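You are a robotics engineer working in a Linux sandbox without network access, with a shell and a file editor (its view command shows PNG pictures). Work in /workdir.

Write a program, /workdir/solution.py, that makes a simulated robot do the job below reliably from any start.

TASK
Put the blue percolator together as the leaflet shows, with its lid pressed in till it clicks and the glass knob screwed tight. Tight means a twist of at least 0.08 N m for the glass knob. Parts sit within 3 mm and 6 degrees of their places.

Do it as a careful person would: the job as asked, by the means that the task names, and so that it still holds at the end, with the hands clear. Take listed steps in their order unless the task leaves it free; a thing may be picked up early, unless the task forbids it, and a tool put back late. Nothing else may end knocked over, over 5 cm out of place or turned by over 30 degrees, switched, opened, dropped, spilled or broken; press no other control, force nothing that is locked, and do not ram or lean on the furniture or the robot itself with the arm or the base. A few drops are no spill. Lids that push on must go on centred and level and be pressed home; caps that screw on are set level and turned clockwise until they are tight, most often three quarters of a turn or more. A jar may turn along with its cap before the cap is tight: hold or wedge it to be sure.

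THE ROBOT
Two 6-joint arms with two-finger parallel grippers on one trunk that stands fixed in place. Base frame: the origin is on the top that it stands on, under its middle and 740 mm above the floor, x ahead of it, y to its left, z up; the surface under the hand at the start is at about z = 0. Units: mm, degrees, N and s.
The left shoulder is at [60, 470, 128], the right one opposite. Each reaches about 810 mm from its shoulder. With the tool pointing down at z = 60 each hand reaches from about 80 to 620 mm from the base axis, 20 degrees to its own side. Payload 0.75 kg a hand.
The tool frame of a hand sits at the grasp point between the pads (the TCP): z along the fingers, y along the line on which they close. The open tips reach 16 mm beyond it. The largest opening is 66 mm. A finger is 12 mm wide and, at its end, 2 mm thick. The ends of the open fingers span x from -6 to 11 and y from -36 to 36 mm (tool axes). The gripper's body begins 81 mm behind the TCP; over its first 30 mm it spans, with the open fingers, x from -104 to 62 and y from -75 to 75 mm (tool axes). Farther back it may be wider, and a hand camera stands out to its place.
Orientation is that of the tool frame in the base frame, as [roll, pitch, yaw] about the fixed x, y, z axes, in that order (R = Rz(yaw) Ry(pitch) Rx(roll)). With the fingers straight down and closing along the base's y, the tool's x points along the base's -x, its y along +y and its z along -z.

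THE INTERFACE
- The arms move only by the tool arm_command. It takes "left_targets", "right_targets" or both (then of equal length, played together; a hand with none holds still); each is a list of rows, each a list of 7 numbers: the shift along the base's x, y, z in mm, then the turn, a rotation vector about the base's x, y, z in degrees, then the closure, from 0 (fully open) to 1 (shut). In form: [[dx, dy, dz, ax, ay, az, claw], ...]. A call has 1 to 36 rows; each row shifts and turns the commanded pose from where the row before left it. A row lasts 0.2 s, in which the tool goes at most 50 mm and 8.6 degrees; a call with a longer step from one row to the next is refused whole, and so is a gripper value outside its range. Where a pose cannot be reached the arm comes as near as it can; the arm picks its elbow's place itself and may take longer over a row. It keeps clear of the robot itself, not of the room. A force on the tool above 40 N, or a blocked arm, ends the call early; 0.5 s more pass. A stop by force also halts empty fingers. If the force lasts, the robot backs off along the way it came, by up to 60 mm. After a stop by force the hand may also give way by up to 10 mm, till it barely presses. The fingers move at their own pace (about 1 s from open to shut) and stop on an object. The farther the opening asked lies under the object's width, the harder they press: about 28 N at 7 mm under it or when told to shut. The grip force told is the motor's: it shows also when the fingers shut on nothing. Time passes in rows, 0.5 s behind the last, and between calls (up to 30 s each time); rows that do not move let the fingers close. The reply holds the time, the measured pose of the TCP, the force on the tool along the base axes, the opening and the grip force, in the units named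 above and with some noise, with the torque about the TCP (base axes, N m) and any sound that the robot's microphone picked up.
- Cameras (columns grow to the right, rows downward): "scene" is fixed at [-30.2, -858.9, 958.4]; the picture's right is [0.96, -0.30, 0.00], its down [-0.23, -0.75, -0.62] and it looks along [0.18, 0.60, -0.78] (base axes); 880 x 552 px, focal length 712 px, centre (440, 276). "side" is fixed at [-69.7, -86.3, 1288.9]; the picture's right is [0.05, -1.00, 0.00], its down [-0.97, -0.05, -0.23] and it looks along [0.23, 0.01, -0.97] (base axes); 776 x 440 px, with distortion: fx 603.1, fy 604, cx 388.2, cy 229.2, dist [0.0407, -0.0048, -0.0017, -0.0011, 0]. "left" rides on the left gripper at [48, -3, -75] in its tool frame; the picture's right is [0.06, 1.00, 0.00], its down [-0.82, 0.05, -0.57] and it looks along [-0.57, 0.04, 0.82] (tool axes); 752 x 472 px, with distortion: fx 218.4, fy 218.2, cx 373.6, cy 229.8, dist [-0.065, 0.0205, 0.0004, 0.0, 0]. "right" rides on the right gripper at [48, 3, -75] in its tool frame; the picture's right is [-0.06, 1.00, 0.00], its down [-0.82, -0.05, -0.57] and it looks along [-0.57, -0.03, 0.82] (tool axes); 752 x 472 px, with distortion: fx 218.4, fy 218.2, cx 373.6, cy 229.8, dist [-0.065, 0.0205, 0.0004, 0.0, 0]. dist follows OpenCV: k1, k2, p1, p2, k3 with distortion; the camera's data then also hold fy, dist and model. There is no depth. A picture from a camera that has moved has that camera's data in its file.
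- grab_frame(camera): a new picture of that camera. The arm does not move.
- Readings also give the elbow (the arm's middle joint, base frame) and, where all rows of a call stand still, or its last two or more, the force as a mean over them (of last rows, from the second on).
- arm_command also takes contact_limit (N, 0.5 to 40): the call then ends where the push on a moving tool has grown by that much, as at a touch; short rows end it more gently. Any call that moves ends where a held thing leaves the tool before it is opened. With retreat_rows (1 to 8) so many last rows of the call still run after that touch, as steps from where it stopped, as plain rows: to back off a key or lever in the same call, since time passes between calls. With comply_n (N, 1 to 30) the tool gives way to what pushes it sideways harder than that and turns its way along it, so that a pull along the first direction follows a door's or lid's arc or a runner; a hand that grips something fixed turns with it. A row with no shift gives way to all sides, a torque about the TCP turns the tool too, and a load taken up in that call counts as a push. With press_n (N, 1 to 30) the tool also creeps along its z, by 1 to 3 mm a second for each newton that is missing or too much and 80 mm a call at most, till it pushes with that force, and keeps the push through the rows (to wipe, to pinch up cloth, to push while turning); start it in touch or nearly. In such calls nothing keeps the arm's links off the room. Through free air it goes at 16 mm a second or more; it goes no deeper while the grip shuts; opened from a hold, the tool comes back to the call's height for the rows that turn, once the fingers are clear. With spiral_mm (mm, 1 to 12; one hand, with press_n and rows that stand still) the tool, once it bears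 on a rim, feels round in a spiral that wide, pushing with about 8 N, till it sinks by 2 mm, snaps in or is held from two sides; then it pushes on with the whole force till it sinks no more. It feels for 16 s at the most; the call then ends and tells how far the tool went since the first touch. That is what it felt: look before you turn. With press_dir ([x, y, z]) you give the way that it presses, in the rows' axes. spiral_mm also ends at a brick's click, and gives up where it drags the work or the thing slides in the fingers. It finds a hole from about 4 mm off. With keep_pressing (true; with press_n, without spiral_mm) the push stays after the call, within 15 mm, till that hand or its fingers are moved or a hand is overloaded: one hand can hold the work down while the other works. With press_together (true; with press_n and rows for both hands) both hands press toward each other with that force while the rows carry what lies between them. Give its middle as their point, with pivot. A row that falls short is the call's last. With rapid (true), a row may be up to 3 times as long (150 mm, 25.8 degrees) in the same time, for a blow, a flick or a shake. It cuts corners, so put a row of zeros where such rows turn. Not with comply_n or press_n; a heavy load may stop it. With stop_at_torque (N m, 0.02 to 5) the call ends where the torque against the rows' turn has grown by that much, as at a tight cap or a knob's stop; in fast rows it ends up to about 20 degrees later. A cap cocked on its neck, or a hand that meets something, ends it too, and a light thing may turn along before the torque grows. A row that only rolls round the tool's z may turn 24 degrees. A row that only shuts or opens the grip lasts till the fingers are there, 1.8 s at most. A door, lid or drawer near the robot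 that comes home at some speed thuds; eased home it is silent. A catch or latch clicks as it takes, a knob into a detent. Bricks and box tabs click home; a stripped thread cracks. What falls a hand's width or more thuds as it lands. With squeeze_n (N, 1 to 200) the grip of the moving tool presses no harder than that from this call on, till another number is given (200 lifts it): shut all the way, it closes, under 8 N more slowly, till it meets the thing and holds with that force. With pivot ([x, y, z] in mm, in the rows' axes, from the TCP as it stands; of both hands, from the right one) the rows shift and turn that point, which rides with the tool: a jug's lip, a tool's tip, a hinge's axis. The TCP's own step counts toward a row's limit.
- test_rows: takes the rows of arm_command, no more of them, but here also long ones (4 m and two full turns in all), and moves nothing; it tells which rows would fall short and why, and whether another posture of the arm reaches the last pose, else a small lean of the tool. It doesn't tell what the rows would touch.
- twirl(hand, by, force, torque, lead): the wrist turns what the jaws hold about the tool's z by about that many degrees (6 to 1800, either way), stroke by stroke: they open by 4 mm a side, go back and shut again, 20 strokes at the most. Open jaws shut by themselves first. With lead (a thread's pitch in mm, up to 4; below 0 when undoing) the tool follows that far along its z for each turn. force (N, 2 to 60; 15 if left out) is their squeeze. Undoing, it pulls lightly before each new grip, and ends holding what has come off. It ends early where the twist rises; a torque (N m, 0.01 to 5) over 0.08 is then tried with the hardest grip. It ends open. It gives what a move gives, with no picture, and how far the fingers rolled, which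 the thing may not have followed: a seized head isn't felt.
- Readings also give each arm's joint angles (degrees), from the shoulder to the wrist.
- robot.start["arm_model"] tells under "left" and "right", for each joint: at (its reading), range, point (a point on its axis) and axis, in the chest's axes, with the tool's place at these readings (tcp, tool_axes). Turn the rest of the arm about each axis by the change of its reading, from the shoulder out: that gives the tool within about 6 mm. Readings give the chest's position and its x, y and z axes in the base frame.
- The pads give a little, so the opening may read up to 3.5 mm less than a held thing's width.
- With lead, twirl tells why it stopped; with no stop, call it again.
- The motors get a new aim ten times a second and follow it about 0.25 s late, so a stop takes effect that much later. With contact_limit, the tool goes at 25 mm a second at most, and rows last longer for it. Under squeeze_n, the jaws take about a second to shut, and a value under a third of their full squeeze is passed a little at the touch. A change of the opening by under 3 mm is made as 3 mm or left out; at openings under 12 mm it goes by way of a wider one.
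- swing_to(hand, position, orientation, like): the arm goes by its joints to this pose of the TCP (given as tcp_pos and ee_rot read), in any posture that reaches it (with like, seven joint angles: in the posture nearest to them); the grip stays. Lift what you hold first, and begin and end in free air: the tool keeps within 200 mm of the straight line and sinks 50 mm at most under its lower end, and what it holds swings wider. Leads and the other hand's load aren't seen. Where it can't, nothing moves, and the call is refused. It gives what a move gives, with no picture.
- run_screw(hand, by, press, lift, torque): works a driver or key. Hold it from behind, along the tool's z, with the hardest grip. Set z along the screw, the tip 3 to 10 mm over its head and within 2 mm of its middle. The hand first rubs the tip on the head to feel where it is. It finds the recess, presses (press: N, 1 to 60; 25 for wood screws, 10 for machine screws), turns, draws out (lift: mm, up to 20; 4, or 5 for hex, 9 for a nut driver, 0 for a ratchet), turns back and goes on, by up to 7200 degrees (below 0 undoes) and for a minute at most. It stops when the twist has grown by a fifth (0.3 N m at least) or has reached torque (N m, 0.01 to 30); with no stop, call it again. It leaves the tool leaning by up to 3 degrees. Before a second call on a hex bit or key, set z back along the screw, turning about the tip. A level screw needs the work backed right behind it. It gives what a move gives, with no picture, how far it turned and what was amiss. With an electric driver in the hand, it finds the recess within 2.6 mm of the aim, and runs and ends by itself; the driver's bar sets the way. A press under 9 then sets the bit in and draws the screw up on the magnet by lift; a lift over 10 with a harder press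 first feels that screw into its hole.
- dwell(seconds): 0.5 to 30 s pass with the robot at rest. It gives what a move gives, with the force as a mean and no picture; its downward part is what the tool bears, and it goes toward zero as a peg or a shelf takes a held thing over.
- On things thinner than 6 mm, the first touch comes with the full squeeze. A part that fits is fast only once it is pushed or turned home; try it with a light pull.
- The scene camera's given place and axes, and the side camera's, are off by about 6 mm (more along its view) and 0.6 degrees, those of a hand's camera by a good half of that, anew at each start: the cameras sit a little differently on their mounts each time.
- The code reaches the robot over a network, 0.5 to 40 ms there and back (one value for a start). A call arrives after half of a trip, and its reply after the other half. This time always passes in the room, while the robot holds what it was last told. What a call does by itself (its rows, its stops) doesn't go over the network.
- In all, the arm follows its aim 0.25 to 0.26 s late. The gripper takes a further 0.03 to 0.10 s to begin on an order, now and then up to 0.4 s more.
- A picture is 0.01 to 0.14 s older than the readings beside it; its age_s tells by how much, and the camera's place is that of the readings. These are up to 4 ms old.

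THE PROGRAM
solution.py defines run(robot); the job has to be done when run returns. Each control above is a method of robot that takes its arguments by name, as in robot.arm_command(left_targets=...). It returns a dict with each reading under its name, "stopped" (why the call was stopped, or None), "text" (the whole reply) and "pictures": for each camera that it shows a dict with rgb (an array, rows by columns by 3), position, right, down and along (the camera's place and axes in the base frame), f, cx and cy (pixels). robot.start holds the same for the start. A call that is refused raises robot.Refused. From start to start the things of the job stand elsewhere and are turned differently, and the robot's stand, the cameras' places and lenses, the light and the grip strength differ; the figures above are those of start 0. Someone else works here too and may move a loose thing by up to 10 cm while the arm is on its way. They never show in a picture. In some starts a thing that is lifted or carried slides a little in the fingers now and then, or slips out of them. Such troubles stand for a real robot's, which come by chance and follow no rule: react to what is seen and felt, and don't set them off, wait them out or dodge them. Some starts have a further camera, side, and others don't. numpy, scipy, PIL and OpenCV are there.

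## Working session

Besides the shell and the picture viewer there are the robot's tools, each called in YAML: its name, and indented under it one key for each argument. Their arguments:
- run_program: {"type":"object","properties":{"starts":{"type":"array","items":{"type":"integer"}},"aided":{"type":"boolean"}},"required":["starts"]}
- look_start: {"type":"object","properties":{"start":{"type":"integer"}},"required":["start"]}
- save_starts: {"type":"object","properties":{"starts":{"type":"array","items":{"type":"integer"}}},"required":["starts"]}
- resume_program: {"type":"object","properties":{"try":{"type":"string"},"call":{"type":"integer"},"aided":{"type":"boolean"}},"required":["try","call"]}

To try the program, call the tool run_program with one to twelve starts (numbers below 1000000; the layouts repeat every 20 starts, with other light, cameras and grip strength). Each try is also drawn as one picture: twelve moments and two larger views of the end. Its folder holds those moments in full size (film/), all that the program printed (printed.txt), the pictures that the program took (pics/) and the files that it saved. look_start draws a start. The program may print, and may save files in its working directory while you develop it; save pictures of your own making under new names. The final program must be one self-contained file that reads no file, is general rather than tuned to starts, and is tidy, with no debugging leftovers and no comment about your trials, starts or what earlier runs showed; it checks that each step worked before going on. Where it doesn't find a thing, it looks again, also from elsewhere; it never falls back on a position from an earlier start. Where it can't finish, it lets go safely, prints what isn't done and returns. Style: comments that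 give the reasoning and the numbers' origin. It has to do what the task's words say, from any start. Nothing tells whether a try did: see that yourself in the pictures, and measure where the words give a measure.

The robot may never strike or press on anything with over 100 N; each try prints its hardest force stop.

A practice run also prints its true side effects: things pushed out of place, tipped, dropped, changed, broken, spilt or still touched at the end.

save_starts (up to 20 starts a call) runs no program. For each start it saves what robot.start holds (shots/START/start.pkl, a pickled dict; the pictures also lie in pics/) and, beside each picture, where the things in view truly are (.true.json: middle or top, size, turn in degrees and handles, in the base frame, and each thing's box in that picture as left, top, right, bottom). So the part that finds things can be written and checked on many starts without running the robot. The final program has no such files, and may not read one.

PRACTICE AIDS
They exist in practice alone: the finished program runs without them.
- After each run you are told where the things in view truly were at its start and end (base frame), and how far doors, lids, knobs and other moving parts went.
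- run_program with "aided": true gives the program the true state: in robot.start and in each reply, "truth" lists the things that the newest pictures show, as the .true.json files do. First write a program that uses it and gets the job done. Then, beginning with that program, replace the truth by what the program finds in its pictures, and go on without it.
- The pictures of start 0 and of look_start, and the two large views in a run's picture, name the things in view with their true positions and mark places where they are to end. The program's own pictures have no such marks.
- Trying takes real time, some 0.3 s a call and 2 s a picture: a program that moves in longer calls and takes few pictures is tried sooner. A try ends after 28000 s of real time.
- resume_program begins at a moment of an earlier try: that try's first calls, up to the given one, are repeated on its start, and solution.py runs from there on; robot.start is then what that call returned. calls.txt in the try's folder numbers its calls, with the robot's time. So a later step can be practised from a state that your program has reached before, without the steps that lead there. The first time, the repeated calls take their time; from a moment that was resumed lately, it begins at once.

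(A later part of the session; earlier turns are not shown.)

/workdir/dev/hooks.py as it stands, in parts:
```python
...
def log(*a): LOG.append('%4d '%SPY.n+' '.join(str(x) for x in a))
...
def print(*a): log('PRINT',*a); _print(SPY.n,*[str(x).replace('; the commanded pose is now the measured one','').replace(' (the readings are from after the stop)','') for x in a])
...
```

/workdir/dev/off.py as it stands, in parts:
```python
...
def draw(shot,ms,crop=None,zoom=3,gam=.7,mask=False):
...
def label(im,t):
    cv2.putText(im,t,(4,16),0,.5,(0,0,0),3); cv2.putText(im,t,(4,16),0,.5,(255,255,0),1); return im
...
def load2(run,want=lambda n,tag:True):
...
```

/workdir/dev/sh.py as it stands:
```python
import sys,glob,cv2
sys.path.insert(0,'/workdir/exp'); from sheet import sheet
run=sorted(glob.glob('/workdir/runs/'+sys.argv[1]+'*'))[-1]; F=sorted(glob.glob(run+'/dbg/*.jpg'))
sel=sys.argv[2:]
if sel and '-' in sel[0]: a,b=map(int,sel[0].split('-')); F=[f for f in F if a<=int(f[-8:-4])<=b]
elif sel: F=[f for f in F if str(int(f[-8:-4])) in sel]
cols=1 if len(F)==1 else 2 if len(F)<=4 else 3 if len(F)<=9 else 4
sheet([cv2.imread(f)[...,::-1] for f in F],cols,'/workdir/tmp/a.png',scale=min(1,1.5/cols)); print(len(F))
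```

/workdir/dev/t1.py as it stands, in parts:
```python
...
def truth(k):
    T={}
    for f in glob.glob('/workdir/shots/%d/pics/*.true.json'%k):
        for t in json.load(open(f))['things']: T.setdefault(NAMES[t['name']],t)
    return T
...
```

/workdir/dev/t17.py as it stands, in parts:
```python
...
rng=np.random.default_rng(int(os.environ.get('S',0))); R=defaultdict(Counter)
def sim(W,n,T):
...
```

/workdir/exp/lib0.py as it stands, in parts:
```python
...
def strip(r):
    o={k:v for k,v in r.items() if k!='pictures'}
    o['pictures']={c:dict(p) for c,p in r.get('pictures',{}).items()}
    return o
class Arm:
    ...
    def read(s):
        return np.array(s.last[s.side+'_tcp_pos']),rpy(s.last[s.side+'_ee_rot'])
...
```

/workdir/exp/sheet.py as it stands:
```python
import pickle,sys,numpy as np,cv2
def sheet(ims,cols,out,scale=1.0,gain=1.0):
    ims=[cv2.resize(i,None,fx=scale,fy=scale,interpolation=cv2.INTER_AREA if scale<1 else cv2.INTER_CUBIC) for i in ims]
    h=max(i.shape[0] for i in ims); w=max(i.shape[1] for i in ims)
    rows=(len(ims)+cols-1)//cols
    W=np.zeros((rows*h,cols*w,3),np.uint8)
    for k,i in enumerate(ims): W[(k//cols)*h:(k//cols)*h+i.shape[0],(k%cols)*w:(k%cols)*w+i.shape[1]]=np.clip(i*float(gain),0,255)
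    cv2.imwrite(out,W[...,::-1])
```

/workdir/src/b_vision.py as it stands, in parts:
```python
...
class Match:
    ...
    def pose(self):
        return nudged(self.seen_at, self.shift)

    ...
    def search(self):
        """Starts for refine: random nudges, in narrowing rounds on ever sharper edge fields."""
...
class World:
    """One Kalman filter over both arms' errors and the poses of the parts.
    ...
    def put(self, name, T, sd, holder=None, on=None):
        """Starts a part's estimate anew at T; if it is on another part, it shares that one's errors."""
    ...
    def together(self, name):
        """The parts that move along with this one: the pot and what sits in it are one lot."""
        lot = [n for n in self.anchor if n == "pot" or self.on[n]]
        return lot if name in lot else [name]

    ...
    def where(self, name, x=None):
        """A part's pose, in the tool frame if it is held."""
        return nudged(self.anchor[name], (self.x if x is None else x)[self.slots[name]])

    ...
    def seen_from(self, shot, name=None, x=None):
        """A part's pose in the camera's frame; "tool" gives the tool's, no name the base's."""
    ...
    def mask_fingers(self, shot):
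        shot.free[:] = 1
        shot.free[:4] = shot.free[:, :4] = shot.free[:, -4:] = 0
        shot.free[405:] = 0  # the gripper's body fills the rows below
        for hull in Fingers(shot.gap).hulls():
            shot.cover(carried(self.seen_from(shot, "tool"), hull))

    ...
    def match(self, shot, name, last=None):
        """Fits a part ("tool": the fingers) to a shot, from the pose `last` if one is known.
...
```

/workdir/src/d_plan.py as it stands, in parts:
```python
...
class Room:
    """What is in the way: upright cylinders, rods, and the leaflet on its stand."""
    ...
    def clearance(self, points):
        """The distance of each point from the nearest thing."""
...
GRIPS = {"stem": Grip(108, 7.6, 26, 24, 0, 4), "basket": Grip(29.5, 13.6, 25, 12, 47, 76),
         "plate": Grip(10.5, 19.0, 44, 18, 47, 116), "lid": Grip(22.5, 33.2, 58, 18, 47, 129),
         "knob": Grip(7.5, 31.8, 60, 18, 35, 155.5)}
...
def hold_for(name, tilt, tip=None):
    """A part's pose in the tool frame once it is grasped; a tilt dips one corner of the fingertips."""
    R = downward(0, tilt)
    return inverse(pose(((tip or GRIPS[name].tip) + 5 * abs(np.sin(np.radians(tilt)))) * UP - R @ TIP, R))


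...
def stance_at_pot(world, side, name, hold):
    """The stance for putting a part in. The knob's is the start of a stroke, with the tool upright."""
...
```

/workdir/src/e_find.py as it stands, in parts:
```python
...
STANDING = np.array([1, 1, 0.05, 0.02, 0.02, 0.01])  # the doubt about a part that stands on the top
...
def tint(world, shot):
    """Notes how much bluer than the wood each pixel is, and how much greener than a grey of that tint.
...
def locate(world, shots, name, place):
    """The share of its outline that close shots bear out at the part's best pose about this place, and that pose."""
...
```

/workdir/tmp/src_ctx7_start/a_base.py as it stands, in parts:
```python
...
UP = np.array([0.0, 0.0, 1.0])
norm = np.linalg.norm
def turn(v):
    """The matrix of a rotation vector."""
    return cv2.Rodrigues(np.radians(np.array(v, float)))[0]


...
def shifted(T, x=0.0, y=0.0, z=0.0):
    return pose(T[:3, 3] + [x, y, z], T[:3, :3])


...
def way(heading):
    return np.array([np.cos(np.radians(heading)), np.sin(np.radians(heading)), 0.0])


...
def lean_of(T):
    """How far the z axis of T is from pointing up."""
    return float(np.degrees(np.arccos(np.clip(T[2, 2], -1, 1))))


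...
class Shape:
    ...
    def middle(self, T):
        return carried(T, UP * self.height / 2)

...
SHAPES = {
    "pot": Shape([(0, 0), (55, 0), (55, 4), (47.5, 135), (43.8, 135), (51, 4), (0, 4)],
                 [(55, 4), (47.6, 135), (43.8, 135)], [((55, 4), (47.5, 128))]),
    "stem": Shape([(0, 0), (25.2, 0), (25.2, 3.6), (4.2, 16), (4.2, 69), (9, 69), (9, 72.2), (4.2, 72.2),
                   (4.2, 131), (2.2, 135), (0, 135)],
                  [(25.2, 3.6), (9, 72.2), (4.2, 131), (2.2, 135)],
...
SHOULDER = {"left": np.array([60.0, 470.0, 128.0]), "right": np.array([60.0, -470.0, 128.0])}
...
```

run_program:
  starts: [60,61,63,64,65,71,82,86,87,90,93,96]
  aided: true

```text
start 60: the program ran to its end; ended at 1192 s after 1082 calls; force stops 0; side effects: none; picture: runs/029_start60/film.png
truly, at the start (base frame, mm): percolator pot middle [270.0, -100.0, 68.0], turned 17.0 degrees; pump stem middle [85.0, -50.0, 68.0], turned 91.0 degrees; percolator basket middle [4.0, 141.0, 23.0], turned -179.0 degrees; spreader plate middle [118.0, 247.0, 9.0], turned -97.0 degrees; percolator lid middle [179.0, -320.0, 14.0], turned 18.0 degrees; glass knob middle [232.0, -505.0, 15.0], turned 30.0 degrees; leaflet middle [453.0, -439.0, 133.0], turned -71.0 degrees
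truly, at the end (base frame, mm): percolator pot middle [331.0, -29.0, 68.0], turned 17.0 degrees; spreader plate middle [329.0, -30.0, 125.0], turned 80.0 degrees; percolator lid middle [329.0, -30.0, 143.0], turned -85.0 degrees; glass knob middle [329.0, -30.0, 169.0], turned 17.0 degrees; leaflet middle [453.0, -439.0, 133.0], turned -71.0 degrees
69 DROPPED {stem [120.0, -156.0] t99 y-10 z-26.0} from [141.2 -47.1] 91
69 Setback: dropped.
95 Setback: the pot isn't where it was.
289 DROPPED {basket [235.0, 179.0] t90 y140 z-11.0} from [194.6  96.5] 158
289 Setback: dropped.
486 DROPPED {plate [140.0, 237.0] t0 y-154 z0.0} from [192.9 168.1] 45
486 Setback: dropped.
610 DROPPED {lid [164.0, -335.0] t0 y-4 z0.0} from [ 182.4 -289.4] 44
610 Setback: dropped.
734 DROPPED {knob [176.0, -421.0] t95 y87 z-6.0} from [ 226.  -386.6] 102
734 Setback: dropped.
1081 Stopped: no arm can turn the knob.
1082 Not done: the knob isn't in place.
calls 1082 t 1192.1 real 1985

start 61: the program ran to its end; ended at 1322 s after 1237 calls; force stops 0; side effects: none; picture: runs/029_start61/film.png
truly, at the start (base frame, mm): percolator pot middle [218.0, 18.0, 68.0], turned -13.0 degrees; pump stem middle [310.0, 141.0, 68.0], turned 179.0 degrees; percolator basket middle [-4.0, 146.0, 23.0], turned 174.0 degrees; spreader plate middle [431.0, 187.0, 9.0], turned 47.0 degrees; percolator lid middle [47.0, -140.0, 14.0], turned -171.0 degrees; glass knob middle [191.0, -487.0, 15.0], turned 156.0 degrees; leaflet middle [398.0, -383.0, 133.0], turned -91.0 degrees
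truly, at the end (base frame, mm): percolator pot middle [220.0, 20.0, 68.0], turned -15.0 degrees; pump stem middle [218.0, 20.0, 72.0], turned -146.0 degrees; spreader plate middle [218.0, 20.0, 125.0], turned -127.0 degrees; percolator lid middle [218.0, 20.0, 143.0], turned 3.0 degrees; glass knob middle [218.0, 20.0, 165.0], turned 179.0 degrees; leaflet middle [398.0, -383.0, 133.0], turned -91.0 degrees
68 DROPPED {stem [222.0, 202.0] t99 y-125 z-30.0} from [276.5 119.3] 146
68 Setback: dropped.
282 DROPPED {basket [-28.0, 178.0] t0 y176 z0.0} from [ 66.4 170.4] 82
282 Setback: dropped.
397 DROPPED {plate [431.0, 186.0] t0 y47 z34.0} from [322.1  87.9] 143
397 Setback: dropped.
698 DROPPED {lid [159.0, -172.0] t0 y98 z0.0} from [ 156.7 -122.5] 125
698 Setback: dropped.
873 DROPPED {knob [111.0, -212.0] t180 y-8 z0.0} from [ 149.6 -142.4] 60
873 Setback: dropped.
1237 The percolator is put together.
calls 1237 t 1322.1 real 2269

start 63: the program ran to its end; ended at 1494 s after 1212 calls; force stops 0; side effects: none; picture: runs/029_start63/film.png
truly, at the start (base frame, mm): percolator pot middle [257.0, 195.0, 68.0], turned 82.0 degrees; pump stem middle [147.0, -22.0, 68.0], turned -53.0 degrees; percolator basket middle [33.0, 180.0, 23.0], turned 169.0 degrees; spreader plate middle [-84.0, 251.0, 9.0], turned -83.0 degrees; percolator lid middle [217.0, -137.0, 14.0], turned 98.0 degrees; glass knob middle [86.0, -115.0, 15.0], turned 124.0 degrees; leaflet middle [469.0, -252.0, 133.0], turned -80.0 degrees
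truly, at the end (base frame, mm): percolator pot middle [251.0, 192.0, 68.0], turned 67.0 degrees; pump stem middle [251.0, 190.0, 72.0], turned 133.0 degrees; spreader plate middle [251.0, 190.0, 125.0], turned -33.0 degrees; percolator lid middle [250.0, 191.0, 143.0], turned 95.0 degrees; glass knob middle [250.0, 191.0, 165.0], turned 17.0 degrees; leaflet middle [469.0, -252.0, 133.0], turned -80.0 degrees
69 DROPPED {stem [132.0, 100.0] t99 y27 z-29.0} from [168.9  63.1] 60
69 Setback: dropped.
115 Setback: the stem isn't where it was.
159 Setback: the stem isn't where it was.
370 DROPPED {basket [24.0, 208.0] t0 y-152 z0.0} from [ 97. 151.] 45
370 Setback: dropped.
499 DROPPED {plate [-84.0, 248.0] t0 y-88 z0.0} from [-11.5 250.9] 41
499 Setback: dropped.
623 DROPPED {lid [220.0, -116.0] t0 y97 z0.0} from [280.5 -36.3] 48
623 Setback: dropped.
747 DROPPED {knob [-23.0, -67.0] t0 y129 z0.0} from [143.8 -71.6] 67
747 Setback: dropped.
808 Setback: the right arm stopped: out of reach.
850 Setback: no clear way for the right hand.
906 Setback: the right arm stopped: out of reach.
1212 The percolator is put together.
calls 1212 t 1493.8 real 2391

start 64: the program ran to its end; ended at 1634 s after 1436 calls; force stops 0; side effects: none; picture: runs/029_start64/film.png
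truly, at the start (base frame, mm): percolator pot middle [205.0, -159.0, 68.0], turned 16.0 degrees; pump stem middle [375.0, -123.0, 68.0], turned 6.0 degrees; percolator basket middle [285.0, 358.0, 23.0], turned -92.0 degrees; spreader plate middle [491.0, 231.0, 9.0], turned -21.0 degrees; percolator lid middle [332.0, -397.0, 14.0], turned 104.0 degrees; glass knob middle [200.0, -427.0, 15.0], turned 48.0 degrees; leaflet middle [596.0, -386.0, 133.0], turned -101.0 degrees
truly, at the end (base frame, mm): percolator pot middle [202.0, -161.0, 68.0], turned -17.0 degrees; spreader plate middle [200.0, -161.0, 125.0], turned -98.0 degrees; percolator lid middle [200.0, -161.0, 143.0], turned 132.0 degrees; glass knob middle [200.0, -161.0, 165.0], turned -141.0 degrees; leaflet middle [596.0, -386.0, 133.0], turned -101.0 degrees
69 DROPPED {stem [453.0, -27.0] t99 y-48 z-31.0} from [ 384.3 -107.1] 120
69 Setback: dropped.
483 DROPPED {basket [180.0, -17.0] t0 y-146 z0.0} from [179.6 -32.6] 166
483 Setback: dropped.
606 DROPPED {plate [415.0, 124.0] t0 y-38 z0.0} from [338.  62.] 38
606 Setback: dropped.
659 Setback: the left arm stopped: stopped in row 6 (left hand): the held thing left the tool.
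827 Setback: the right arm stopped: stopped in row 1 (right hand): the held thing left the tool.
878 DROPPED {lid [336.0, -281.0] t0 y136 z0.0} from [ 331.5 -248.6] 114
878 Setback: dropped.
985 DROPPED {knob [177.0, -432.0] t89 y92 z-8.0} from [ 253.8 -357.3] 68
985 Setback: dropped.
1436 The percolator is put together.
calls 1436 t 1634.0 real 2591

start 65: the program ran to its end; ended at 1035 s after 894 calls; force stops 0; side effects: none; picture: runs/029_start65/film.png
truly, at the start (base frame, mm): percolator pot middle [217.0, -224.0, 68.0], turned -23.0 degrees; pump stem middle [210.0, -53.0, 68.0], turned 167.0 degrees; percolator basket middle [117.0, 188.0, 23.0], turned -128.0 degrees; spreader plate middle [470.0, 175.0, 9.0], turned -34.0 degrees; percolator lid middle [357.0, -665.0, 14.0], turned -24.0 degrees; glass knob middle [324.0, -439.0, 15.0], turned -7.0 degrees; leaflet middle [613.0, -342.0, 133.0], turned -101.0 degrees
truly, at the end (base frame, mm): percolator pot middle [216.0, -225.0, 68.0], turned -23.0 degrees; spreader plate middle [214.0, -225.0, 125.0], turned -58.0 degrees; percolator lid middle [215.0, -224.0, 143.0], turned 72.0 degrees; glass knob middle [141.0, -313.0, 17.0], turned -81.0 degrees; leaflet middle [613.0, -342.0, 133.0], turned -101.0 degrees
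68 DROPPED {stem [300.0, -57.0] t99 y86 z-29.0} from [202.6 -95.7] 142
68 Setback: dropped.
380 DROPPED {basket [145.0, 154.0] t0 y-125 z0.0} from [192.   72.1] 43
380 Setback: dropped.
412 Setback: the basket isn't where it was.
576 DROPPED {plate [471.0, 174.0] t0 y-34 z0.0} from [437.8 105.6] 48
576 Setback: dropped.
739 DROPPED {lid [294.0, -533.0] t0 y-1 z0.0} from [ 230.2 -483.4] 104
739 Setback: dropped.
861 DROPPED {knob [141.0, -313.0] t49 y-81 z-10.0} from [ 192.6 -312.7] 217
861 Setback: dropped.
893 Stopped: no arm can take the knob where it is.
894 Not done: the knob isn't in place.
calls 894 t 1035.0 real 1739

start 71: the program ran to its end; ended at 1220 s after 1097 calls; force stops 0; side effects: none; picture: runs/029_start71/film.png
truly, at the start (base frame, mm): percolator pot middle [174.0, -129.0, 68.0], turned 20.0 degrees; pump stem middle [188.0, 73.0, 68.0], turned -150.0 degrees; percolator basket middle [74.0, 205.0, 23.0], turned -119.0 degrees; spreader plate middle [215.0, 330.0, 9.0], turned 139.0 degrees; percolator lid middle [226.0, -317.0, 14.0], turned -3.0 degrees; glass knob middle [106.0, -318.0, 15.0], turned 36.0 degrees; leaflet middle [458.0, -364.0, 133.0], turned -85.0 degrees
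truly, at the end (base frame, mm): percolator pot middle [170.0, -133.0, 68.0], turned -12.0 degrees; pump stem middle [169.0, -132.0, 72.0], turned 119.0 degrees; percolator basket middle [169.0, -132.0, 98.0], turned -140.0 degrees; spreader plate middle [169.0, -132.0, 125.0], turned 76.0 degrees; percolator lid middle [169.0, -133.0, 143.0], turned 23.0 degrees; glass knob middle [169.0, -133.0, 165.0], turned -7.0 degrees; leaflet middle [458.0, -364.0, 133.0], turned -85.0 degrees
71 DROPPED {stem [287.0, -28.0] t99 y-90 z-30.0} from [196.7  -9.1] 173
71 Setback: dropped.
349 DROPPED {basket [186.0, 34.0] t0 y-105 z0.0} from [190.7   4.8] 110
349 Setback: dropped.
544 DROPPED {plate [177.0, 42.0] t0 y110 z0.0} from [189.5   9.6] 101
544 Setback: dropped.
669 DROPPED {lid [206.0, -310.0] t0 y15 z0.0} from [ 225.9 -256.4] 198
669 Setback: dropped.
823 DROPPED {knob [259.0, -386.0] t180 y21 z0.0} from [ 181.1 -237.2] 158
823 Setback: dropped.
1097 The percolator is put together.
calls 1097 t 1219.5 real 2044

start 82: the program ran to its end; ended at 910 s after 851 calls; force stops 0; side effects: none; picture: runs/029_start82/film.png
truly, at the start (base frame, mm): percolator pot middle [243.0, 73.0, 68.0], turned -130.0 degrees; pump stem middle [323.0, 421.0, 68.0], turned -153.0 degrees; percolator basket middle [135.0, 313.0, 23.0], turned -32.0 degrees; spreader plate middle [335.0, 255.0, 9.0], turned -148.0 degrees; percolator lid middle [218.0, -280.0, 14.0], turned -125.0 degrees; glass knob middle [321.0, -417.0, 15.0], turned 124.0 degrees; leaflet middle [490.0, -453.0, 133.0], turned -93.0 degrees
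truly, at the end (base frame, mm): percolator pot middle [235.0, 72.0, 68.0], turned -155.0 degrees; pump stem middle [237.0, 71.0, 72.0], turned -133.0 degrees; spreader plate middle [237.0, 71.0, 125.0], turned 89.0 degrees; percolator lid middle [236.0, 72.0, 143.0], turned 68.0 degrees; glass knob middle [236.0, 72.0, 165.0], turned 16.0 degrees; leaflet middle [490.0, -453.0, 133.0], turned -93.0 degrees
68 DROPPED {stem [345.0, 272.0] t97 y-111 z-26.0} from [223.8 238.7] 45
68 Setback: dropped.
295 DROPPED {basket [153.0, 287.0] t0 y-29 z0.0} from [152.1 190.8] 87
295 Setback: dropped.
416 DROPPED {plate [359.0, 214.0] t0 y-149 z0.0} from [396.5  92.9] 60
416 Setback: dropped.
525 DROPPED {lid [232.0, -223.0] t0 y-155 z0.0} from [ 242.1 -164.5] 40
525 Setback: dropped.
656 DROPPED {knob [320.0, -458.0] t0 y131 z0.0} from [ 260.1 -301.4] 42
656 Setback: dropped.
851 The percolator is put together.
calls 851 t 910.2 real 1670

start 86: the program ran to its end; ended at 1662 s after 1362 calls; force stops 0; side effects: none; picture: runs/029_start86/film.png
truly, at the start (base frame, mm): percolator pot middle [281.0, -113.0, 68.0], turned -101.0 degrees; pump stem middle [144.0, 78.0, 68.0], turned 38.0 degrees; percolator basket middle [325.0, 86.0, 23.0], turned -67.0 degrees; spreader plate middle [88.0, 252.0, 9.0], turned -134.0 degrees; percolator lid middle [284.0, -434.0, 14.0], turned 124.0 degrees; glass knob middle [261.0, -276.0, 15.0], turned 177.0 degrees; leaflet middle [505.0, -477.0, 133.0], turned -105.0 degrees
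truly, at the end (base frame, mm): percolator pot middle [281.0, -108.0, 68.0], turned -109.0 degrees; pump stem middle [282.0, -105.0, 72.0], turned 50.0 degrees; spreader plate middle [282.0, -105.0, 125.0], turned -161.0 degrees; percolator lid middle [281.0, -106.0, 143.0], turned 167.0 degrees; glass knob middle [281.0, -106.0, 165.0], turned -145.0 degrees; leaflet middle [505.0, -477.0, 133.0], turned -105.0 degrees
66 DROPPED {stem [172.0, -100.0] t99 y-7 z-29.0} from [188.6 -20.2] 82
66 Setback: dropped.
111 Setback: the right arm stopped: out of reach.
451 Setback: the basket isn't where it was.
476 Setback: the right arm stopped: stopped in row 3 (right hand): the held thing left the tool.
535 Setback: the right arm stopped: stopped in row 3 (right hand): the held thing left the tool.
591 DROPPED {basket [163.0, -112.0] t0 y145 z0.0} from [195.2 -70.8] 200
591 Setback: dropped.
682 Setback: the right arm stopped: stopped in row 6 (right hand): the held thing left the tool.
800 DROPPED {plate [90.0, 270.0] t0 y-134 z0.0} from [103.8 169.2] 44
800 Setback: dropped.
964 DROPPED {lid [328.0, -386.0] t0 y136 z0.0} from [ 370.3 -294.2] 48
964 Setback: dropped.
1076 DROPPED {knob [295.0, -230.0] t49 y30 z-7.0} from [ 310.4 -205.5] 161
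1076 Setback: dropped.
1362 The percolator is put together.
calls 1362 t 1661.8 real 2578

start 87: the program ran to its end; ended at 629 s after 439 calls; force stops 0; side effects: none; picture: runs/029_start87/film.png
truly, at the start (base frame, mm): percolator pot middle [237.0, -69.0, 68.0], turned 171.0 degrees; pump stem middle [285.0, 125.0, 68.0], turned -57.0 degrees; percolator basket middle [274.0, 253.0, 23.0], turned 164.0 degrees; spreader plate middle [294.0, 385.0, 9.0], turned -90.0 degrees; percolator lid middle [280.0, -218.0, 14.0], turned 105.0 degrees; glass knob middle [414.0, -372.0, 15.0], turned 98.0 degrees; leaflet middle [684.0, -300.0, 133.0], turned -81.0 degrees
truly, at the end (base frame, mm): percolator pot middle [237.0, -69.0, 68.0], turned 171.0 degrees; pump stem middle [98.0, -72.0, 15.0], turned 0.0 degrees; percolator basket middle [274.0, 253.0, 23.0], turned 164.0 degrees; spreader plate middle [294.0, 385.0, 9.0], turned -90.0 degrees; percolator lid middle [280.0, -218.0, 14.0], turned 105.0 degrees; glass knob middle [414.0, -372.0, 15.0], turned 98.0 degrees
137 DROPPED {stem [98.0, -72.0] t99 y0 z-28.0} from [142.5  -3.8] 144
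137 Setback: dropped.
438 Stopped: can't find the stem.
439 Not done: the stem isn't in place; the basket isn't in place; the plate isn't in place; the lid isn't in place; the knob isn't in place.
calls 439 t 628.6 real 1025

start 90: the program ran to its end; ended at 1159 s after 1019 calls; force stops 0; side effects: none; picture: runs/029_start90/film.png
truly, at the start (base frame, mm): percolator pot middle [257.0, -58.0, 68.0], turned 174.0 degrees; pump stem middle [61.0, -92.0, 68.0], turned 41.0 degrees; percolator basket middle [170.0, 154.0, 23.0], turned -31.0 degrees; spreader plate middle [281.0, 164.0, 9.0], turned -145.0 degrees; percolator lid middle [39.0, -307.0, 14.0], turned 55.0 degrees; glass knob middle [200.0, -516.0, 15.0], turned 136.0 degrees; leaflet middle [413.0, -463.0, 133.0], turned -99.0 degrees
truly, at the end (base frame, mm): percolator pot middle [257.0, -44.0, 68.0], turned 166.0 degrees; pump stem middle [258.0, -45.0, 72.0], turned 102.0 degrees; percolator basket middle [258.0, -45.0, 98.0], turned 151.0 degrees; spreader plate middle [258.0, -45.0, 125.0], turned 102.0 degrees; percolator lid middle [258.0, -44.0, 143.0], turned 9.0 degrees; glass knob middle [258.0, -44.0, 165.0], turned 100.0 degrees; leaflet middle [413.0, -463.0, 133.0], turned -99.0 degrees
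69 DROPPED {stem [60.0, -187.0] t99 y-14 z-30.0} from [114.1 -96.5] 62
69 Setback: dropped.
353 DROPPED {basket [176.0, 142.0] t0 y-63 z0.0} from [187.9 105.5] 62
353 Setback: dropped.
484 DROPPED {plate [250.0, 83.0] t0 y133 z0.0} from [226.   62.4] 117
484 Setback: dropped.
602 DROPPED {lid [45.0, -298.0] t0 y53 z0.0} from [  62.3 -301.2] 90
602 Setback: dropped.
716 DROPPED {knob [163.0, -364.0] t180 y-143 z0.0} from [ 219.7 -294.9] 67
716 Setback: dropped.
1019 The percolator is put together.
calls 1019 t 1158.9 real 2016

start 93: the program ran to its end; ended at 1049 s after 934 calls; force stops 0; side effects: none; picture: runs/029_start93/film.png
truly, at the start (base frame, mm): percolator pot middle [57.0, -263.0, 68.0], turned 173.0 degrees; pump stem middle [239.0, -82.0, 68.0], turned -136.0 degrees; percolator basket middle [145.0, -62.0, 23.0], turned 83.0 degrees; spreader plate middle [178.0, 45.0, 9.0], turned 129.0 degrees; percolator lid middle [328.0, -304.0, 14.0], turned -142.0 degrees; glass knob middle [302.0, -593.0, 15.0], turned -49.0 degrees; leaflet middle [509.0, -462.0, 133.0], turned -97.0 degrees
truly, at the end (base frame, mm): percolator pot middle [58.0, -263.0, 68.0], turned 172.0 degrees; spreader plate middle [60.0, -263.0, 125.0], turned -45.0 degrees; percolator lid middle [60.0, -263.0, 143.0], turned -81.0 degrees; glass knob middle [60.0, -263.0, 165.0], turned -168.0 degrees; leaflet middle [509.0, -462.0, 133.0], turned -97.0 degrees
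67 DROPPED {stem [262.0, -205.0] t99 y-144 z-28.0} from [ 144.9 -157.7] 111
67 Setback: dropped.
283 DROPPED {basket [139.0, -192.0] t0 y84 z0.0} from [  72.1 -124. ] 158
283 Setback: dropped.
404 DROPPED {plate [107.0, -152.0] t179 y-63 z0.0} from [  59.7 -157.8] 180
404 Setback: dropped.
681 DROPPED {lid [300.0, -258.0] t0 y-129 z0.0} from [ 211.9 -204.6] 56
681 Setback: dropped.
795 DROPPED {knob [318.0, -483.0] t0 y-55 z0.0} from [ 297.4 -547.1] 44
795 Setback: dropped.
934 The percolator is put together.
calls 934 t 1048.9 real 1819

start 96: the program ran to its end; ended at 1137 s after 997 calls; force stops 0; side effects: none; picture: runs/029_start96/film.png
truly, at the start (base frame, mm): percolator pot middle [293.0, -146.0, 68.0], turned -171.0 degrees; pump stem middle [265.0, 138.0, 68.0], turned -26.0 degrees; percolator basket middle [198.0, 20.0, 23.0], turned 175.0 degrees; spreader plate middle [340.0, 236.0, 9.0], turned 79.0 degrees; percolator lid middle [308.0, -310.0, 14.0], turned -93.0 degrees; glass knob middle [216.0, -429.0, 15.0], turned -46.0 degrees; leaflet middle [574.0, -455.0, 133.0], turned -102.0 degrees
truly, at the end (base frame, mm): percolator pot middle [294.0, -147.0, 68.0], turned -177.0 degrees; pump stem middle [296.0, -146.0, 72.0], turned 84.0 degrees; spreader plate middle [296.0, -146.0, 125.0], turned 23.0 degrees; percolator lid middle [296.0, -147.0, 143.0], turned 26.0 degrees; glass knob middle [296.0, -147.0, 165.0], turned -106.0 degrees; leaflet middle [574.0, -455.0, 133.0], turned -102.0 degrees
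68 DROPPED {stem [270.0, 78.0] t99 y1 z-30.0} from [110.9 -30.4] 84
68 Setback: dropped.
283 DROPPED {basket [234.0, -23.0] t0 y165 z0.0} from [253.8 -21.3] 133
283 Setback: dropped.
468 DROPPED {plate [228.0, 54.0] t0 y49 z0.0} from [260.2   4.4] 93
468 Setback: dropped.
583 DROPPED {lid [388.0, -229.0] t0 y-77 z0.0} from [ 409.9 -208. ] 199
583 Setback: dropped.
739 DROPPED {knob [140.0, -301.0] t49 y30 z-9.0} from [ 281.2 -290.6] 84
739 Setback: dropped.
997 The percolator is put together.
calls 997 t 1137.0 real 1949
```

```bash
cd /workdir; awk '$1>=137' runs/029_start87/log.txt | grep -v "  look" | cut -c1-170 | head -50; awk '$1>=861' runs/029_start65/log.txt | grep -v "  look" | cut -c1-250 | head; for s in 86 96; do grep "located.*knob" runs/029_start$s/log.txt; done
```

```text
 137 PRINT DROPPED {stem [98.0, -72.0] t99 y0 z-28.0} from [142.5  -3.8] 144
 137 PRINT Setback: dropped.
 137 recover
 138 hunt stem [142.5  -3.8 297.6]
 149 inspect stem [ 98. -77.   0.]
 158   located 0.35 [101.6 -71.2  15.4] lean 97 az -110 {stem [98.0, -72.0] t99 y0 z-28.0}
 158 inspect stem [241.7 -69.5 135. ]
 171   located 0.21 [224.4 -64.3 163.2] lean 46 az 158 {stem [98.0, -72.0] t99 y0 z-28.0}
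 171 inspect stem [ 566. -218.    0.]
 180   located 0.29 [ 558.4 -177.6   22.9] lean 93 az -79 {stem [98.0, -72.0] t99 y0 z-28.0}
 215 inspect stem [ 158. -131.    0.]
 224   located 0.17 [ 189.9 -143.8   17.4] lean 98 az -28 {stem [98.0, -72.0] t99 y0 z-28.0}
 224 inspect stem [ 206. -119.    0.]
 233   located 0.23 [214.4 -98.6  67.2] lean 2 az -113 {stem [98.0, -72.0] t99 y0 z-28.0}
 233 inspect stem [-154.  283.    0.]
 243   located 0.22 [-159.1  292.5   22.8] lean 91 az -175 {stem [98.0, -72.0] t99 y0 z-28.0}
 243 inspect stem [ -25. -383.    0.]
 257   located 0.20 [ -56.9 -346.2   16.1] lean 98 az 136 {stem [98.0, -72.0] t99 y0 z-28.0}
 257 inspect stem [158. 421.   0.]
 271   located 0.22 [148.4 407.4  11.5] lean 102 az -132 {stem [98.0, -72.0] t99 y0 z-28.0}
 299 inspect stem [ 134. -110.    0.]
 308   located 0.18 [ 171.7 -116.3   11.9] lean 100 az -25 {stem [98.0, -72.0] t99 y0 z-28.0}
 308 inspect stem [ -40. -221.    0.]
 321   located 0.19 [ -42.1 -264.6    8. ] lean 104 az -87 {stem [98.0, -72.0] t99 y0 z-28.0}
 321 inspect stem [-145. -170.    0.]
 330   located 0.26 [-195.7 -170.4   16.2] lean 98 az 4 {stem [98.0, -72.0] t99 y0 z-28.0}
 330 inspect stem [-109. -221.    0.]
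 339   located 0.27 [-139.4 -211.8   23.7] lean 93 az 5 {stem [98.0, -72.0] t99 y0 z-28.0}
 438 PRINT Stopped: can't find the stem.
 439 PRINT Not done: the stem isn't in place; the basket isn't in place; the plate isn't in place; the lid isn't in place; the knob isn't in place.
 861 PRINT DROPPED {knob [141.0, -313.0] t49 y-81 z-10.0} from [ 192.6 -312.7] 217
 861 PRINT Setback: dropped.
 861 recover
 862 hunt knob [ 192.6 -312.7  282.2]
 871 inspect knob [ 143. -314.    0.]
 884   located 0.55 [ 142.4 -312.4   16.1] lean 125 az 88 {knob [141.0, -313.0] t49 y-81 z-10.0}
 884 inspect knob [ 485. -476.    0.]
 893   located 0.26 [ 504.9 -492.9   14.7] lean 3 az 25 {knob [141.0, -313.0] t49 y-81 z-10.0}
 893 found pot [1.6 0.9] lid [ 2.6 -0. ] knob [  0.9 -11.6] handle [336.0] leaflet [ 617.9 -356. ] {pot [216.0, -225.0] t0 y-23 z0.0}
 893 PRINT Stopped: no arm can take the knob where it is.
1099   located 0.50 [ 297.5 -227.    14.2] lean 177 az 93 {knob [295.0, -230.0] t49 y30 z-7.0}
1108   located 0.30 [ 525.1 -266.6   14.5] lean 3 az 18 {knob [295.0, -230.0] t49 y30 z-7.0}
1121   located 0.30 [ 124.3 -407.2   15.2] lean 97 az -136 {knob [295.0, -230.0] t49 y30 z-7.0}
1190   located 0.61 [ 295.6 -316.6   14.7] lean 94 az -24 {knob [292.0, -319.0] t95 y-59 z-3.0}
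1257   located 0.62 [ 294.7 -327.5   15.5] lean 2 az -115 {knob [292.0, -330.0] t0 y46 z0.0}
 763   located 0.45 [ 138.7 -300.5   13.2] lean 177 az 93 {knob [140.0, -301.0] t49 y30 z-9.0}
 772   located 0.24 [ 517.6 -330.7   14.6] lean 5 az 21 {knob [140.0, -301.0] t49 y30 z-9.0}
 842   located 0.53 [ 206.2 -314.    15.7] lean 2 az -130 {knob [208.0, -315.0] t0 y180 z0.0}
 851   located 0.24 [ 506.9 -367.6   15. ] lean 178 az 142 {knob [208.0, -315.0] t0 y180 z0.0}
 856   located 0.00 {knob [208.0, -315.0] t0 y180 z0.0}
```

```bash
cd /workdir && python3 dev/sh.py 029_start87 138-165
```

```text
6
```

View /workdir/tmp/a.png

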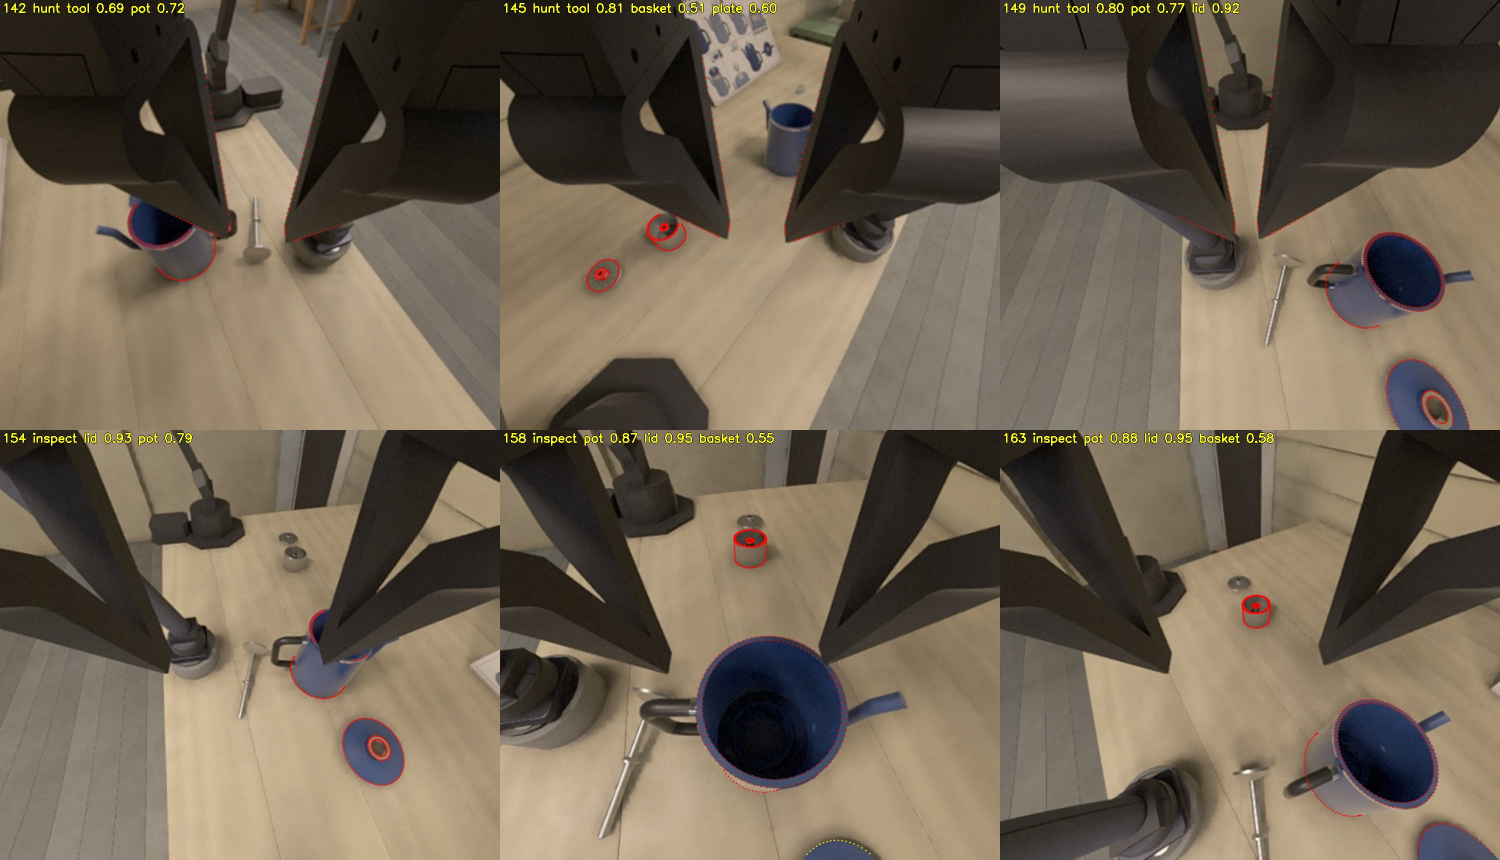

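```bash
cd /workdir && cat dev/t1.py; cat tmp/cov.sh; cat dev/t17.py
```

```text
exec(open('/workdir/dev/off.py').read())
def truth(k):
    T={}
    for f in glob.glob('/workdir/shots/%d/pics/*.true.json'%k):
        for t in json.load(open(f))['things']: T.setdefault(NAMES[t['name']],t)
    return T
for k in map(int,sys.argv[1:]):
    T=truth(k); W=World(); t0=time.time()
    for n in SHAPES: W.put(n,pose([*T[n]['centre'][:2],0]),STANDING)
    W.leaflet=pose([*T['leaflet']['centre'][:2],0],turn([0,0,T['leaflet']['yaw']])); W.handles=[T['pot']['yaw'],T['pot']['yaw']+180]
    o=[]
    for n in GRIPS:
        t=n+':'
        for leg in range(4):
            L=plan(W,n,[])
            if not L: t+=' FAIL'; break
            (side,tilt),spot=L.key,L.spot
            h=hold_for(n,tilt); p=W.where(n)[:3,3]; c,hd=stance_on_top(Room(W,[n]),side,n,h,p)
            t+=' %s%+.0f h%.0f c%.0f'%(side[0],tilt,hd-heading_of(p-SHOULDER[side]),c)
            if spot is None: t+='>c%.0f'%stance_at_pot(W,side,n,h)[0]; break
            t+='>(%d,%d)'%tuple(spot[:2]); W.put(n,pose(spot),STANDING)
        W.put(n,shifted(W.where('pot'),z=GRIPS[n].seat),STANDING,on='pot'); o.append(t)
    print(k,'%.0fs'%(time.time()-t0),' | '.join(o))
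cd /workdir
(time V=1 python3 dev/t17.py 0 1 2 3 4 5 6 7 8 9 > tmp/c1.txt) 2>&1 | tail -5 & (V=1 S=1 python3 dev/t17.py 10 11 12 13 14 15 16 17 18 19 > tmp/c2.txt); wait; grep "^(" tmp/c1.txt > tmp/x1;  grep "^(" tmp/c2.txt | sed 's/.*) //' | paste tmp/x1 -; grep -hE "loop|noset|noroute|way.*notake" tmp/c1.txt tmp/c2.txt | grep -v "^(" | cut -c1-200 | head -30
# coverage of rescue plans for parts dropped along their way
src=open('/workdir/dev/t1.py').read(); exec(src[:src.index('for k in map')])
from types import SimpleNamespace as NS
from collections import Counter,defaultdict
rng=np.random.default_rng(int(os.environ.get('S',0))); R=defaultdict(Counter)
def sim(W,n,T):
    W.put(n,T,STANDING); t=''
    for i in range(6):
        T=W.where(n)
        if stands(W,T) and any(np.isfinite(stance_on_top(Room(W,[n]),s,n,hold_for(n,k*GRIPS[n].tilt),T[:3,3])[0]) for s in SHOULDER for k in (0,.5,1,-.5,-1)): return i,t
        L=plan_rescue(W,n,T)
        if not L: return 'notake%d'%i,t
        if route(L.side,PARK[L.side],shifted(L.tool,z=110),Room(W),hand_points(66),np.zeros((0,3)))[1] is None: return 'noroute',t
        W.put(n,inverse(L.tool)@T,STANDING,holder=L.side); arm=NS(side=L.side,tool=L.tool,opening=L.grip.opening)
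        try: spot,h,lean=plan_setting(W,arm,n,None)
        except Failed: return 'noset',t
        tool=tool_for(leaning(n,W.where(n),lean),spot,h); t+=' %s %s>%s l%d'%(L.side[0],polar(L.side,L.tool)[[1,3,5]].round(),polar(L.side,tool)[[1,3,5]].round(),lean)
        if route(L.side,shifted(L.tool,z=35),shifted(tool,z=55),Room(W),hand_points(L.grip.width),part_points(n,W.where(n)))[1] is None: return 'noroute2',t
        W.put(n,pose(spot) if lean<=PINCHES[n].lean else tool@W.where(n),STANDING)
    return 'loop',t
for k in map(int,sys.argv[1:]):
    T=truth(k); W=World()
    for n in SHAPES: W.put(n,pose([*T[n]['centre'][:2],0]),STANDING)
    W.leaflet=pose([*T['leaflet']['centre'][:2],0],turn([0,0,T['leaflet']['yaw']])); W.handles=[T['pot']['yaw'],T['pot']['yaw']+180]
    for n in GRIPS:
        p0,p1=W.where(n)[:3,3],W.where('pot')[:3,3]
        for lean in RESTS[n]:
          for kind in ('way','pot'):
            while True:
                p=p0+rng.uniform()*(p1-p0)+rng.normal(size=3)*[25,25,0] if kind=='way' else p1+(70+SHAPES[n].radius+rng.uniform(-8,20))*way(rng.uniform(0,360))
                if Room(W,[n]).clearance(p+3*UP)>SHAPES[n].radius: break
            P=pose(R=turn(lean*way(rng.uniform(0,360)))); P=shifted(P,*p-SHAPES[n].middle(P)*[1,1,0]-SHAPES[n].span(P)[0]*UP)
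            t0=time.time(); r,t=sim(W,n,P); R[n,lean,kind][r]+=1
            if os.environ.get('V'): print(k,n,lean,kind,p[:2].round(),r,t,'%.1fs'%(time.time()-t0))
        W.put(n,shifted(W.where('pot'),z=GRIPS[n].seat),STANDING,on='pot')
for k,v in R.items(): print(k,dict(v))
```

```bash
cd /workdir && cat > dev/t18.py <<'E'
# coverage for a part (or the pot) that is moved by 40-100 mm
src=open('/workdir/dev/t17.py').read(); exec(src[:src.rindex('for k in map')])
for k in map(int,sys.argv[1:]):
    T=truth(k); W=World()
    for n in SHAPES: W.put(n,pose([*T[n]['centre'][:2],0]),STANDING)
    W.leaflet=pose([*T['leaflet']['centre'][:2],0],turn([0,0,T['leaflet']['yaw']])); W.handles=[T['pot']['yaw'],T['pot']['yaw']+180]
    def spot(W,n):
        p0=W.where(n)[:3,3]; room=Room(W,W.together(n))
        while True:
            p=p0+rng.uniform(40,100)*way(rng.uniform(0,360))
            if room.clearance(p+3*UP)>SHAPES[n].radius+5 and p[0]>-90: return p
    for n in GRIPS:
        for i in range(8):
            V=copy.deepcopy(W); p=spot(V,n); r,t=sim(V,n,pose(p)); R[n,'moved'][r]+=1
            if r not in (0,1): print(k,n,p[:2].round(),r,t,'to pot %.0f base %.0f'%(norm(p-W.where('pot')[:3,3]),min(norm((p-s)[:2]) for s in SHOULDER.values())))
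            V=copy.deepcopy(W); d=spot(V,'pot')-V.where('pot')[:3,3]
            for m in V.together('pot'): V.anchor[m]=shifted(V.anchor[m],*d)
            R[n,'pot'][any(np.isfinite(stance_at_pot(V,s,n,hold_for(n,f*GRIPS[n].tilt))[0]) for s in SHOULDER for f in (0,.5,1,-.5,-1))]+=1
        W.put(n,shifted(W.where('pot'),z=GRIPS[n].seat),STANDING,on='pot')
for k,v in R.items(): print(k,dict(v))
E
(python3 dev/t18.py 0 1 2 3 4 5 6 7 8 9 > tmp/c1.txt 2>&1 &  S=1 python3 dev/t18.py 10 11 12 13 14 15 16 17 18 19 > tmp/c2.txt 2>&1; wait); cat tmp/c1.txt tmp/c2.txt | cut -c1-150
```

```text
('stem', 'moved') {0: 80}
('stem', 'pot') {True: 80}
('basket', 'moved') {0: 80}
('basket', 'pot') {True: 80}
('plate', 'moved') {0: 80}
('plate', 'pot') {True: 80}
('lid', 'moved') {0: 80}
('lid', 'pot') {True: 80}
('knob', 'moved') {0: 77, 1: 3}
('knob', 'pot') {True: 80}
15 knob [ 126. -355.] notake0  to pot 158 base 132
('stem', 'moved') {0: 80}
('stem', 'pot') {True: 80}
('basket', 'moved') {0: 80}
('basket', 'pot') {True: 80}
('plate', 'moved') {0: 80}
('plate', 'pot') {True: 80}
('lid', 'moved') {0: 80}
('lid', 'pot') {True: 80}
('knob', 'moved') {0: 76, 1: 3, 'notake0': 1}
('knob', 'pot') {True: 78, False: 2}
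```

```bash
cd /workdir && python3 - <<'E'
import re,glob,numpy as np
from collections import defaultdict
R=defaultdict(list)
for f in sorted(glob.glob('runs/02[789]_*/log.txt')):
    L=open(f).read().split('\n'); k=0
    for l in L:
        if ' inspect ' in l: k=0; z=float(l.split('[')[1].strip(']').split()[2])
        if '  look' in l: k+=1
        m=re.search(r'located ([\d.]+) \[([^\]]*)\] lean (\d+).*\{(\w+) \[([^\]]*)\] t(\d+)',l)
        if m:
            p=np.array(m.group(2).split(),float); t=np.array(m.group(5).split(','),float)
            ok=np.linalg.norm(p[:2]-t)<16; pose=abs(int(m.group(3))-int(m.group(6)))<15
            R[m.group(4),'true' if ok and pose else 'wrongpose' if ok else 'false'].append('%s%s'%(m.group(1)[2:],'' if k==3 else '/%d'%k))
for k in sorted(R): print(k,' '.join(sorted(R[k])))
E
```

```text
('basket', 'false') 18/2 19 32
('basket', 'true') 58/2 63 64 64 65 67 67/2 68 68/2 69 69 69 69 69 69 69/2 70 70 70 71 71 71 74
('knob', 'false') 11 15/2 16 17 18/2 18/2 19/2 21 21/2 22 23 24 24 24/1 24/2 24/2 24/2 24/2 25 25/2 25/2 26 26 26/1 26/2 26/2 27 29/2 29/2 30 30/2 30/2 30/2 31/2 31/2 35/2 37/2
('knob', 'true') 40/1 43/1 52 53 53 54 54 54/2 55 55/2 55/2 55/2 56 57/2 57/2 58 60 61 61 62 62 62 65 66 66 71
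('knob', 'wrongpose') 45 50 50/1 54/1 55
('lid', 'true') 72 73 75 75/2 76 76 76 76 76 76/2 77 77 77 77 78 79
('plate', 'false') 10/2 14 14 25/1 38 39 39 55
('plate', 'true') 52/2 53 53/2 60 60 60/2 63/2 65 65 65/2 67 68 68/2 68/2 68/2 69/2 70 72
('stem', 'false') 13 15 17 17/2 18 18 18/2 19 19 19/1 20 20 20 20 20 20 20/2 20/2 21 21 21/2 21/2 22 22 22 22 22 22/2 22/2 23 23/1 23/2 23/2 24 24 24 24/2 24/2 24/2 26 26/2 26/2 27/2 28/1 28/1 29 29/1 29/2 29/2 29/2 31/1 32/1 34/2 46/1
('stem', 'true') 28 35/2 38/2 39/2 39/2 41 41/1 41/2 41/2 43/2 45 45/1 46 46/2 47 47/2 52 53 54/2 56 59 59 59/2 60 60 60/2 60/2 61/2 61/2 62/2
```

```bash
cd /workdir && grep -h -B0 "located.*plate\|inspect plate\|pick plate" runs/029_start61/log.txt | cut -c1-150; cat > dev/t19.py <<'E'
# replay of inspections: cases(run) -> (n,name,place,close shots,high shots,truth)
exec(open('/workdir/dev/off.py').read()); import re
def cases(run,names):
    L=open(f'/workdir/runs/{run}/log.txt').read().split('\n'); out=[]; high=[]; cur=None; last=''
    for l in L:
        if not l[:4].strip().isdigit(): continue
        n=int(l[:4])
        if ' inspect ' in l: cur=(l.split()[2],np.array(l.split('[')[1].strip(']').split(),float),[]); last='i'
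        elif ' hunt ' in l: high=[]
        elif '  look' in l:
            if cur: cur[2].append(n)
            else: high=[n] if last=='i' else high+[n]; last='h'
        elif ' located ' in l:
            m=re.search(r'\{(\w+) \[([^\]]*)\] t(\d+)',l)
            if cur[0] in names and cur[2]: out.append((n,*cur,list(high),np.array(m.group(2).split(','),float),int(m.group(3))))
            cur=None
    return out
def shots_of(run,c):
    S={s.n:s for s in load2(run,lambda n,t:n in c[3]+c[4])}; W=S[c[3][-1]].W
    for s in S.values(): W.mask_fingers(s); tint(W,s)
    return W,[S[n] for n in c[3]],[S[n] for n in c[4]]
RUNS=[os.path.basename(r) for r in sorted(glob.glob('/workdir/runs/02[789]_*'))]
def show(W,shots,name,T):
    V=copy.deepcopy(W); V.put(name,T,np.ones(6)*.01); ims=[]
    for s in shots:
        m=V.match(s,name,V.seen_from(s,name)); ims.append(label(cv2.resize(draw(s,[m]),(400,400)),'%d %.2f'%(s.n,m.share)))
    return ims
E
cat > tmp/r2.py <<'E'
exec(open('/workdir/dev/t19.py').read()); ims=[]
for run in RUNS:
    for c in cases(run,['stem']):
        if norm(c[2][:2]-c[5])<70 and c[2][2]==0:
            W,close,high=shots_of(run,c); sh,T=locate(W,close,'stem',c[2])
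            if sh<.44:
                print(run,c[0],'%.2f'%sh,SHAPES['stem'].middle(T),lean_of(T),c[5],c[2]); ims+=show(W,close,'stem',T)
sheet(ims[:20],5,'/workdir/tmp/a.png',scale=.8)
E
python3 tmp/r2.py
```

```text
 371 pick plate ('left', array([-38., 468.,  27.,   0.,   0.,   0.,   0.]), 'Grip', None)
--
 407 inspect plate [344.  37.   0.]
--
 420   located 0.14 [346.2  17.7   8.1] lean 177 az -7 {plate [431.0, 186.0] t0 y47 z34.0}
 420 inspect plate [335.9 171.2   0. ]
--
 433   located 0.55 [336.2 171.4   7.8] lean 178 az -36 {plate [431.0, 186.0] t0 y47 z34.0}
--
 433 pick plate ('left', array([-47., 418.,  18.,  11.,   0.,  38.,  -0.]), 'Pinch', None)
--
 485 inspect plate [348.5 182.7  -0. ]
--
 498   located 0.53 [348.5 183.6   8.5] lean 178 az -76 {plate [352.0, 184.0] t180 y88 z0.0}
 498 inspect plate [326.  40.   0.]
--
 511   located 0.14 [342.5  24.3   6.5] lean 179 az -121 {plate [352.0, 184.0] t180 y88 z0.0}
 511 inspect plate [212.3  18.3 135. ]
--
 524   located 0.39 [234.9  -2.3 138.6] lean 58 az -37 {plate [352.0, 184.0] t180 y88 z0.0}
--
 524 pick plate ('left', array([-45., 418.,  19., -16.,  -0.,  38.,  -0.]), 'Pinch', None)
--
 575 inspect plate [353.6 210.9  -0. ]
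--
 588   located 0.65 [352.5 212.3   8.8] lean 0 az 73 {plate [356.0, 212.0] t0 y-66 z0.0}
--
 588 pick plate ('left', array([-41., 394.,  27.,   0.,   0.,   0.,   0.]), 'Grip', None)
029_start60 90 0.41 [ 121.8  -155.08   15.04] 99.61997913635518 [ 120. -156.] [ 122. -164.    0.]
029_start60 115 0.41 [ 123.06 -156.6    18.41] 97.46010279616068 [ 120. -156.] [ 122. -161.    0.]
029_start63 97 0.39 [130.34 101.17  14.91] 100.3893087739444 [132. 100.] [119. 145.   0.]
029_start63 131 0.44 [100.52 -16.03  16.58] 97.5685771968549 [104. -16.] [80. 19.  0.]
029_start63 178 0.41 [114.44 -16.68  20.45] 93.51381971426349 [104. -16.] [ 95. -11.   0.]
029_start86 87 0.39 [173.13 -96.99  17.48] 97.53360788545992 [ 172. -100.] [ 170. -104.    0.]
029_start86 131 0.40 [174.14 -97.18  18.29] 96.68637552162623 [ 172. -100.] [ 173. -104.    0.]
029_start87 158 0.35 [101.58 -71.21  15.41] 97.47348713578363 [ 98. -72.] [ 98. -77.   0.]
029_start87 308 0.20 [ 172.46 -112.8    12.72] 99.66444658817572 [ 98. -72.] [ 134. -110.    0.]
029_start90 162 0.43 [  60.06 -185.2    16.54] 97.42247737773543 [  60. -187.] [  53. -209.    0.]
029_start96 93 0.41 [270.59  79.57  15.85] 99.19720388783327 [270.  78.] [269.  85.   0.]
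```

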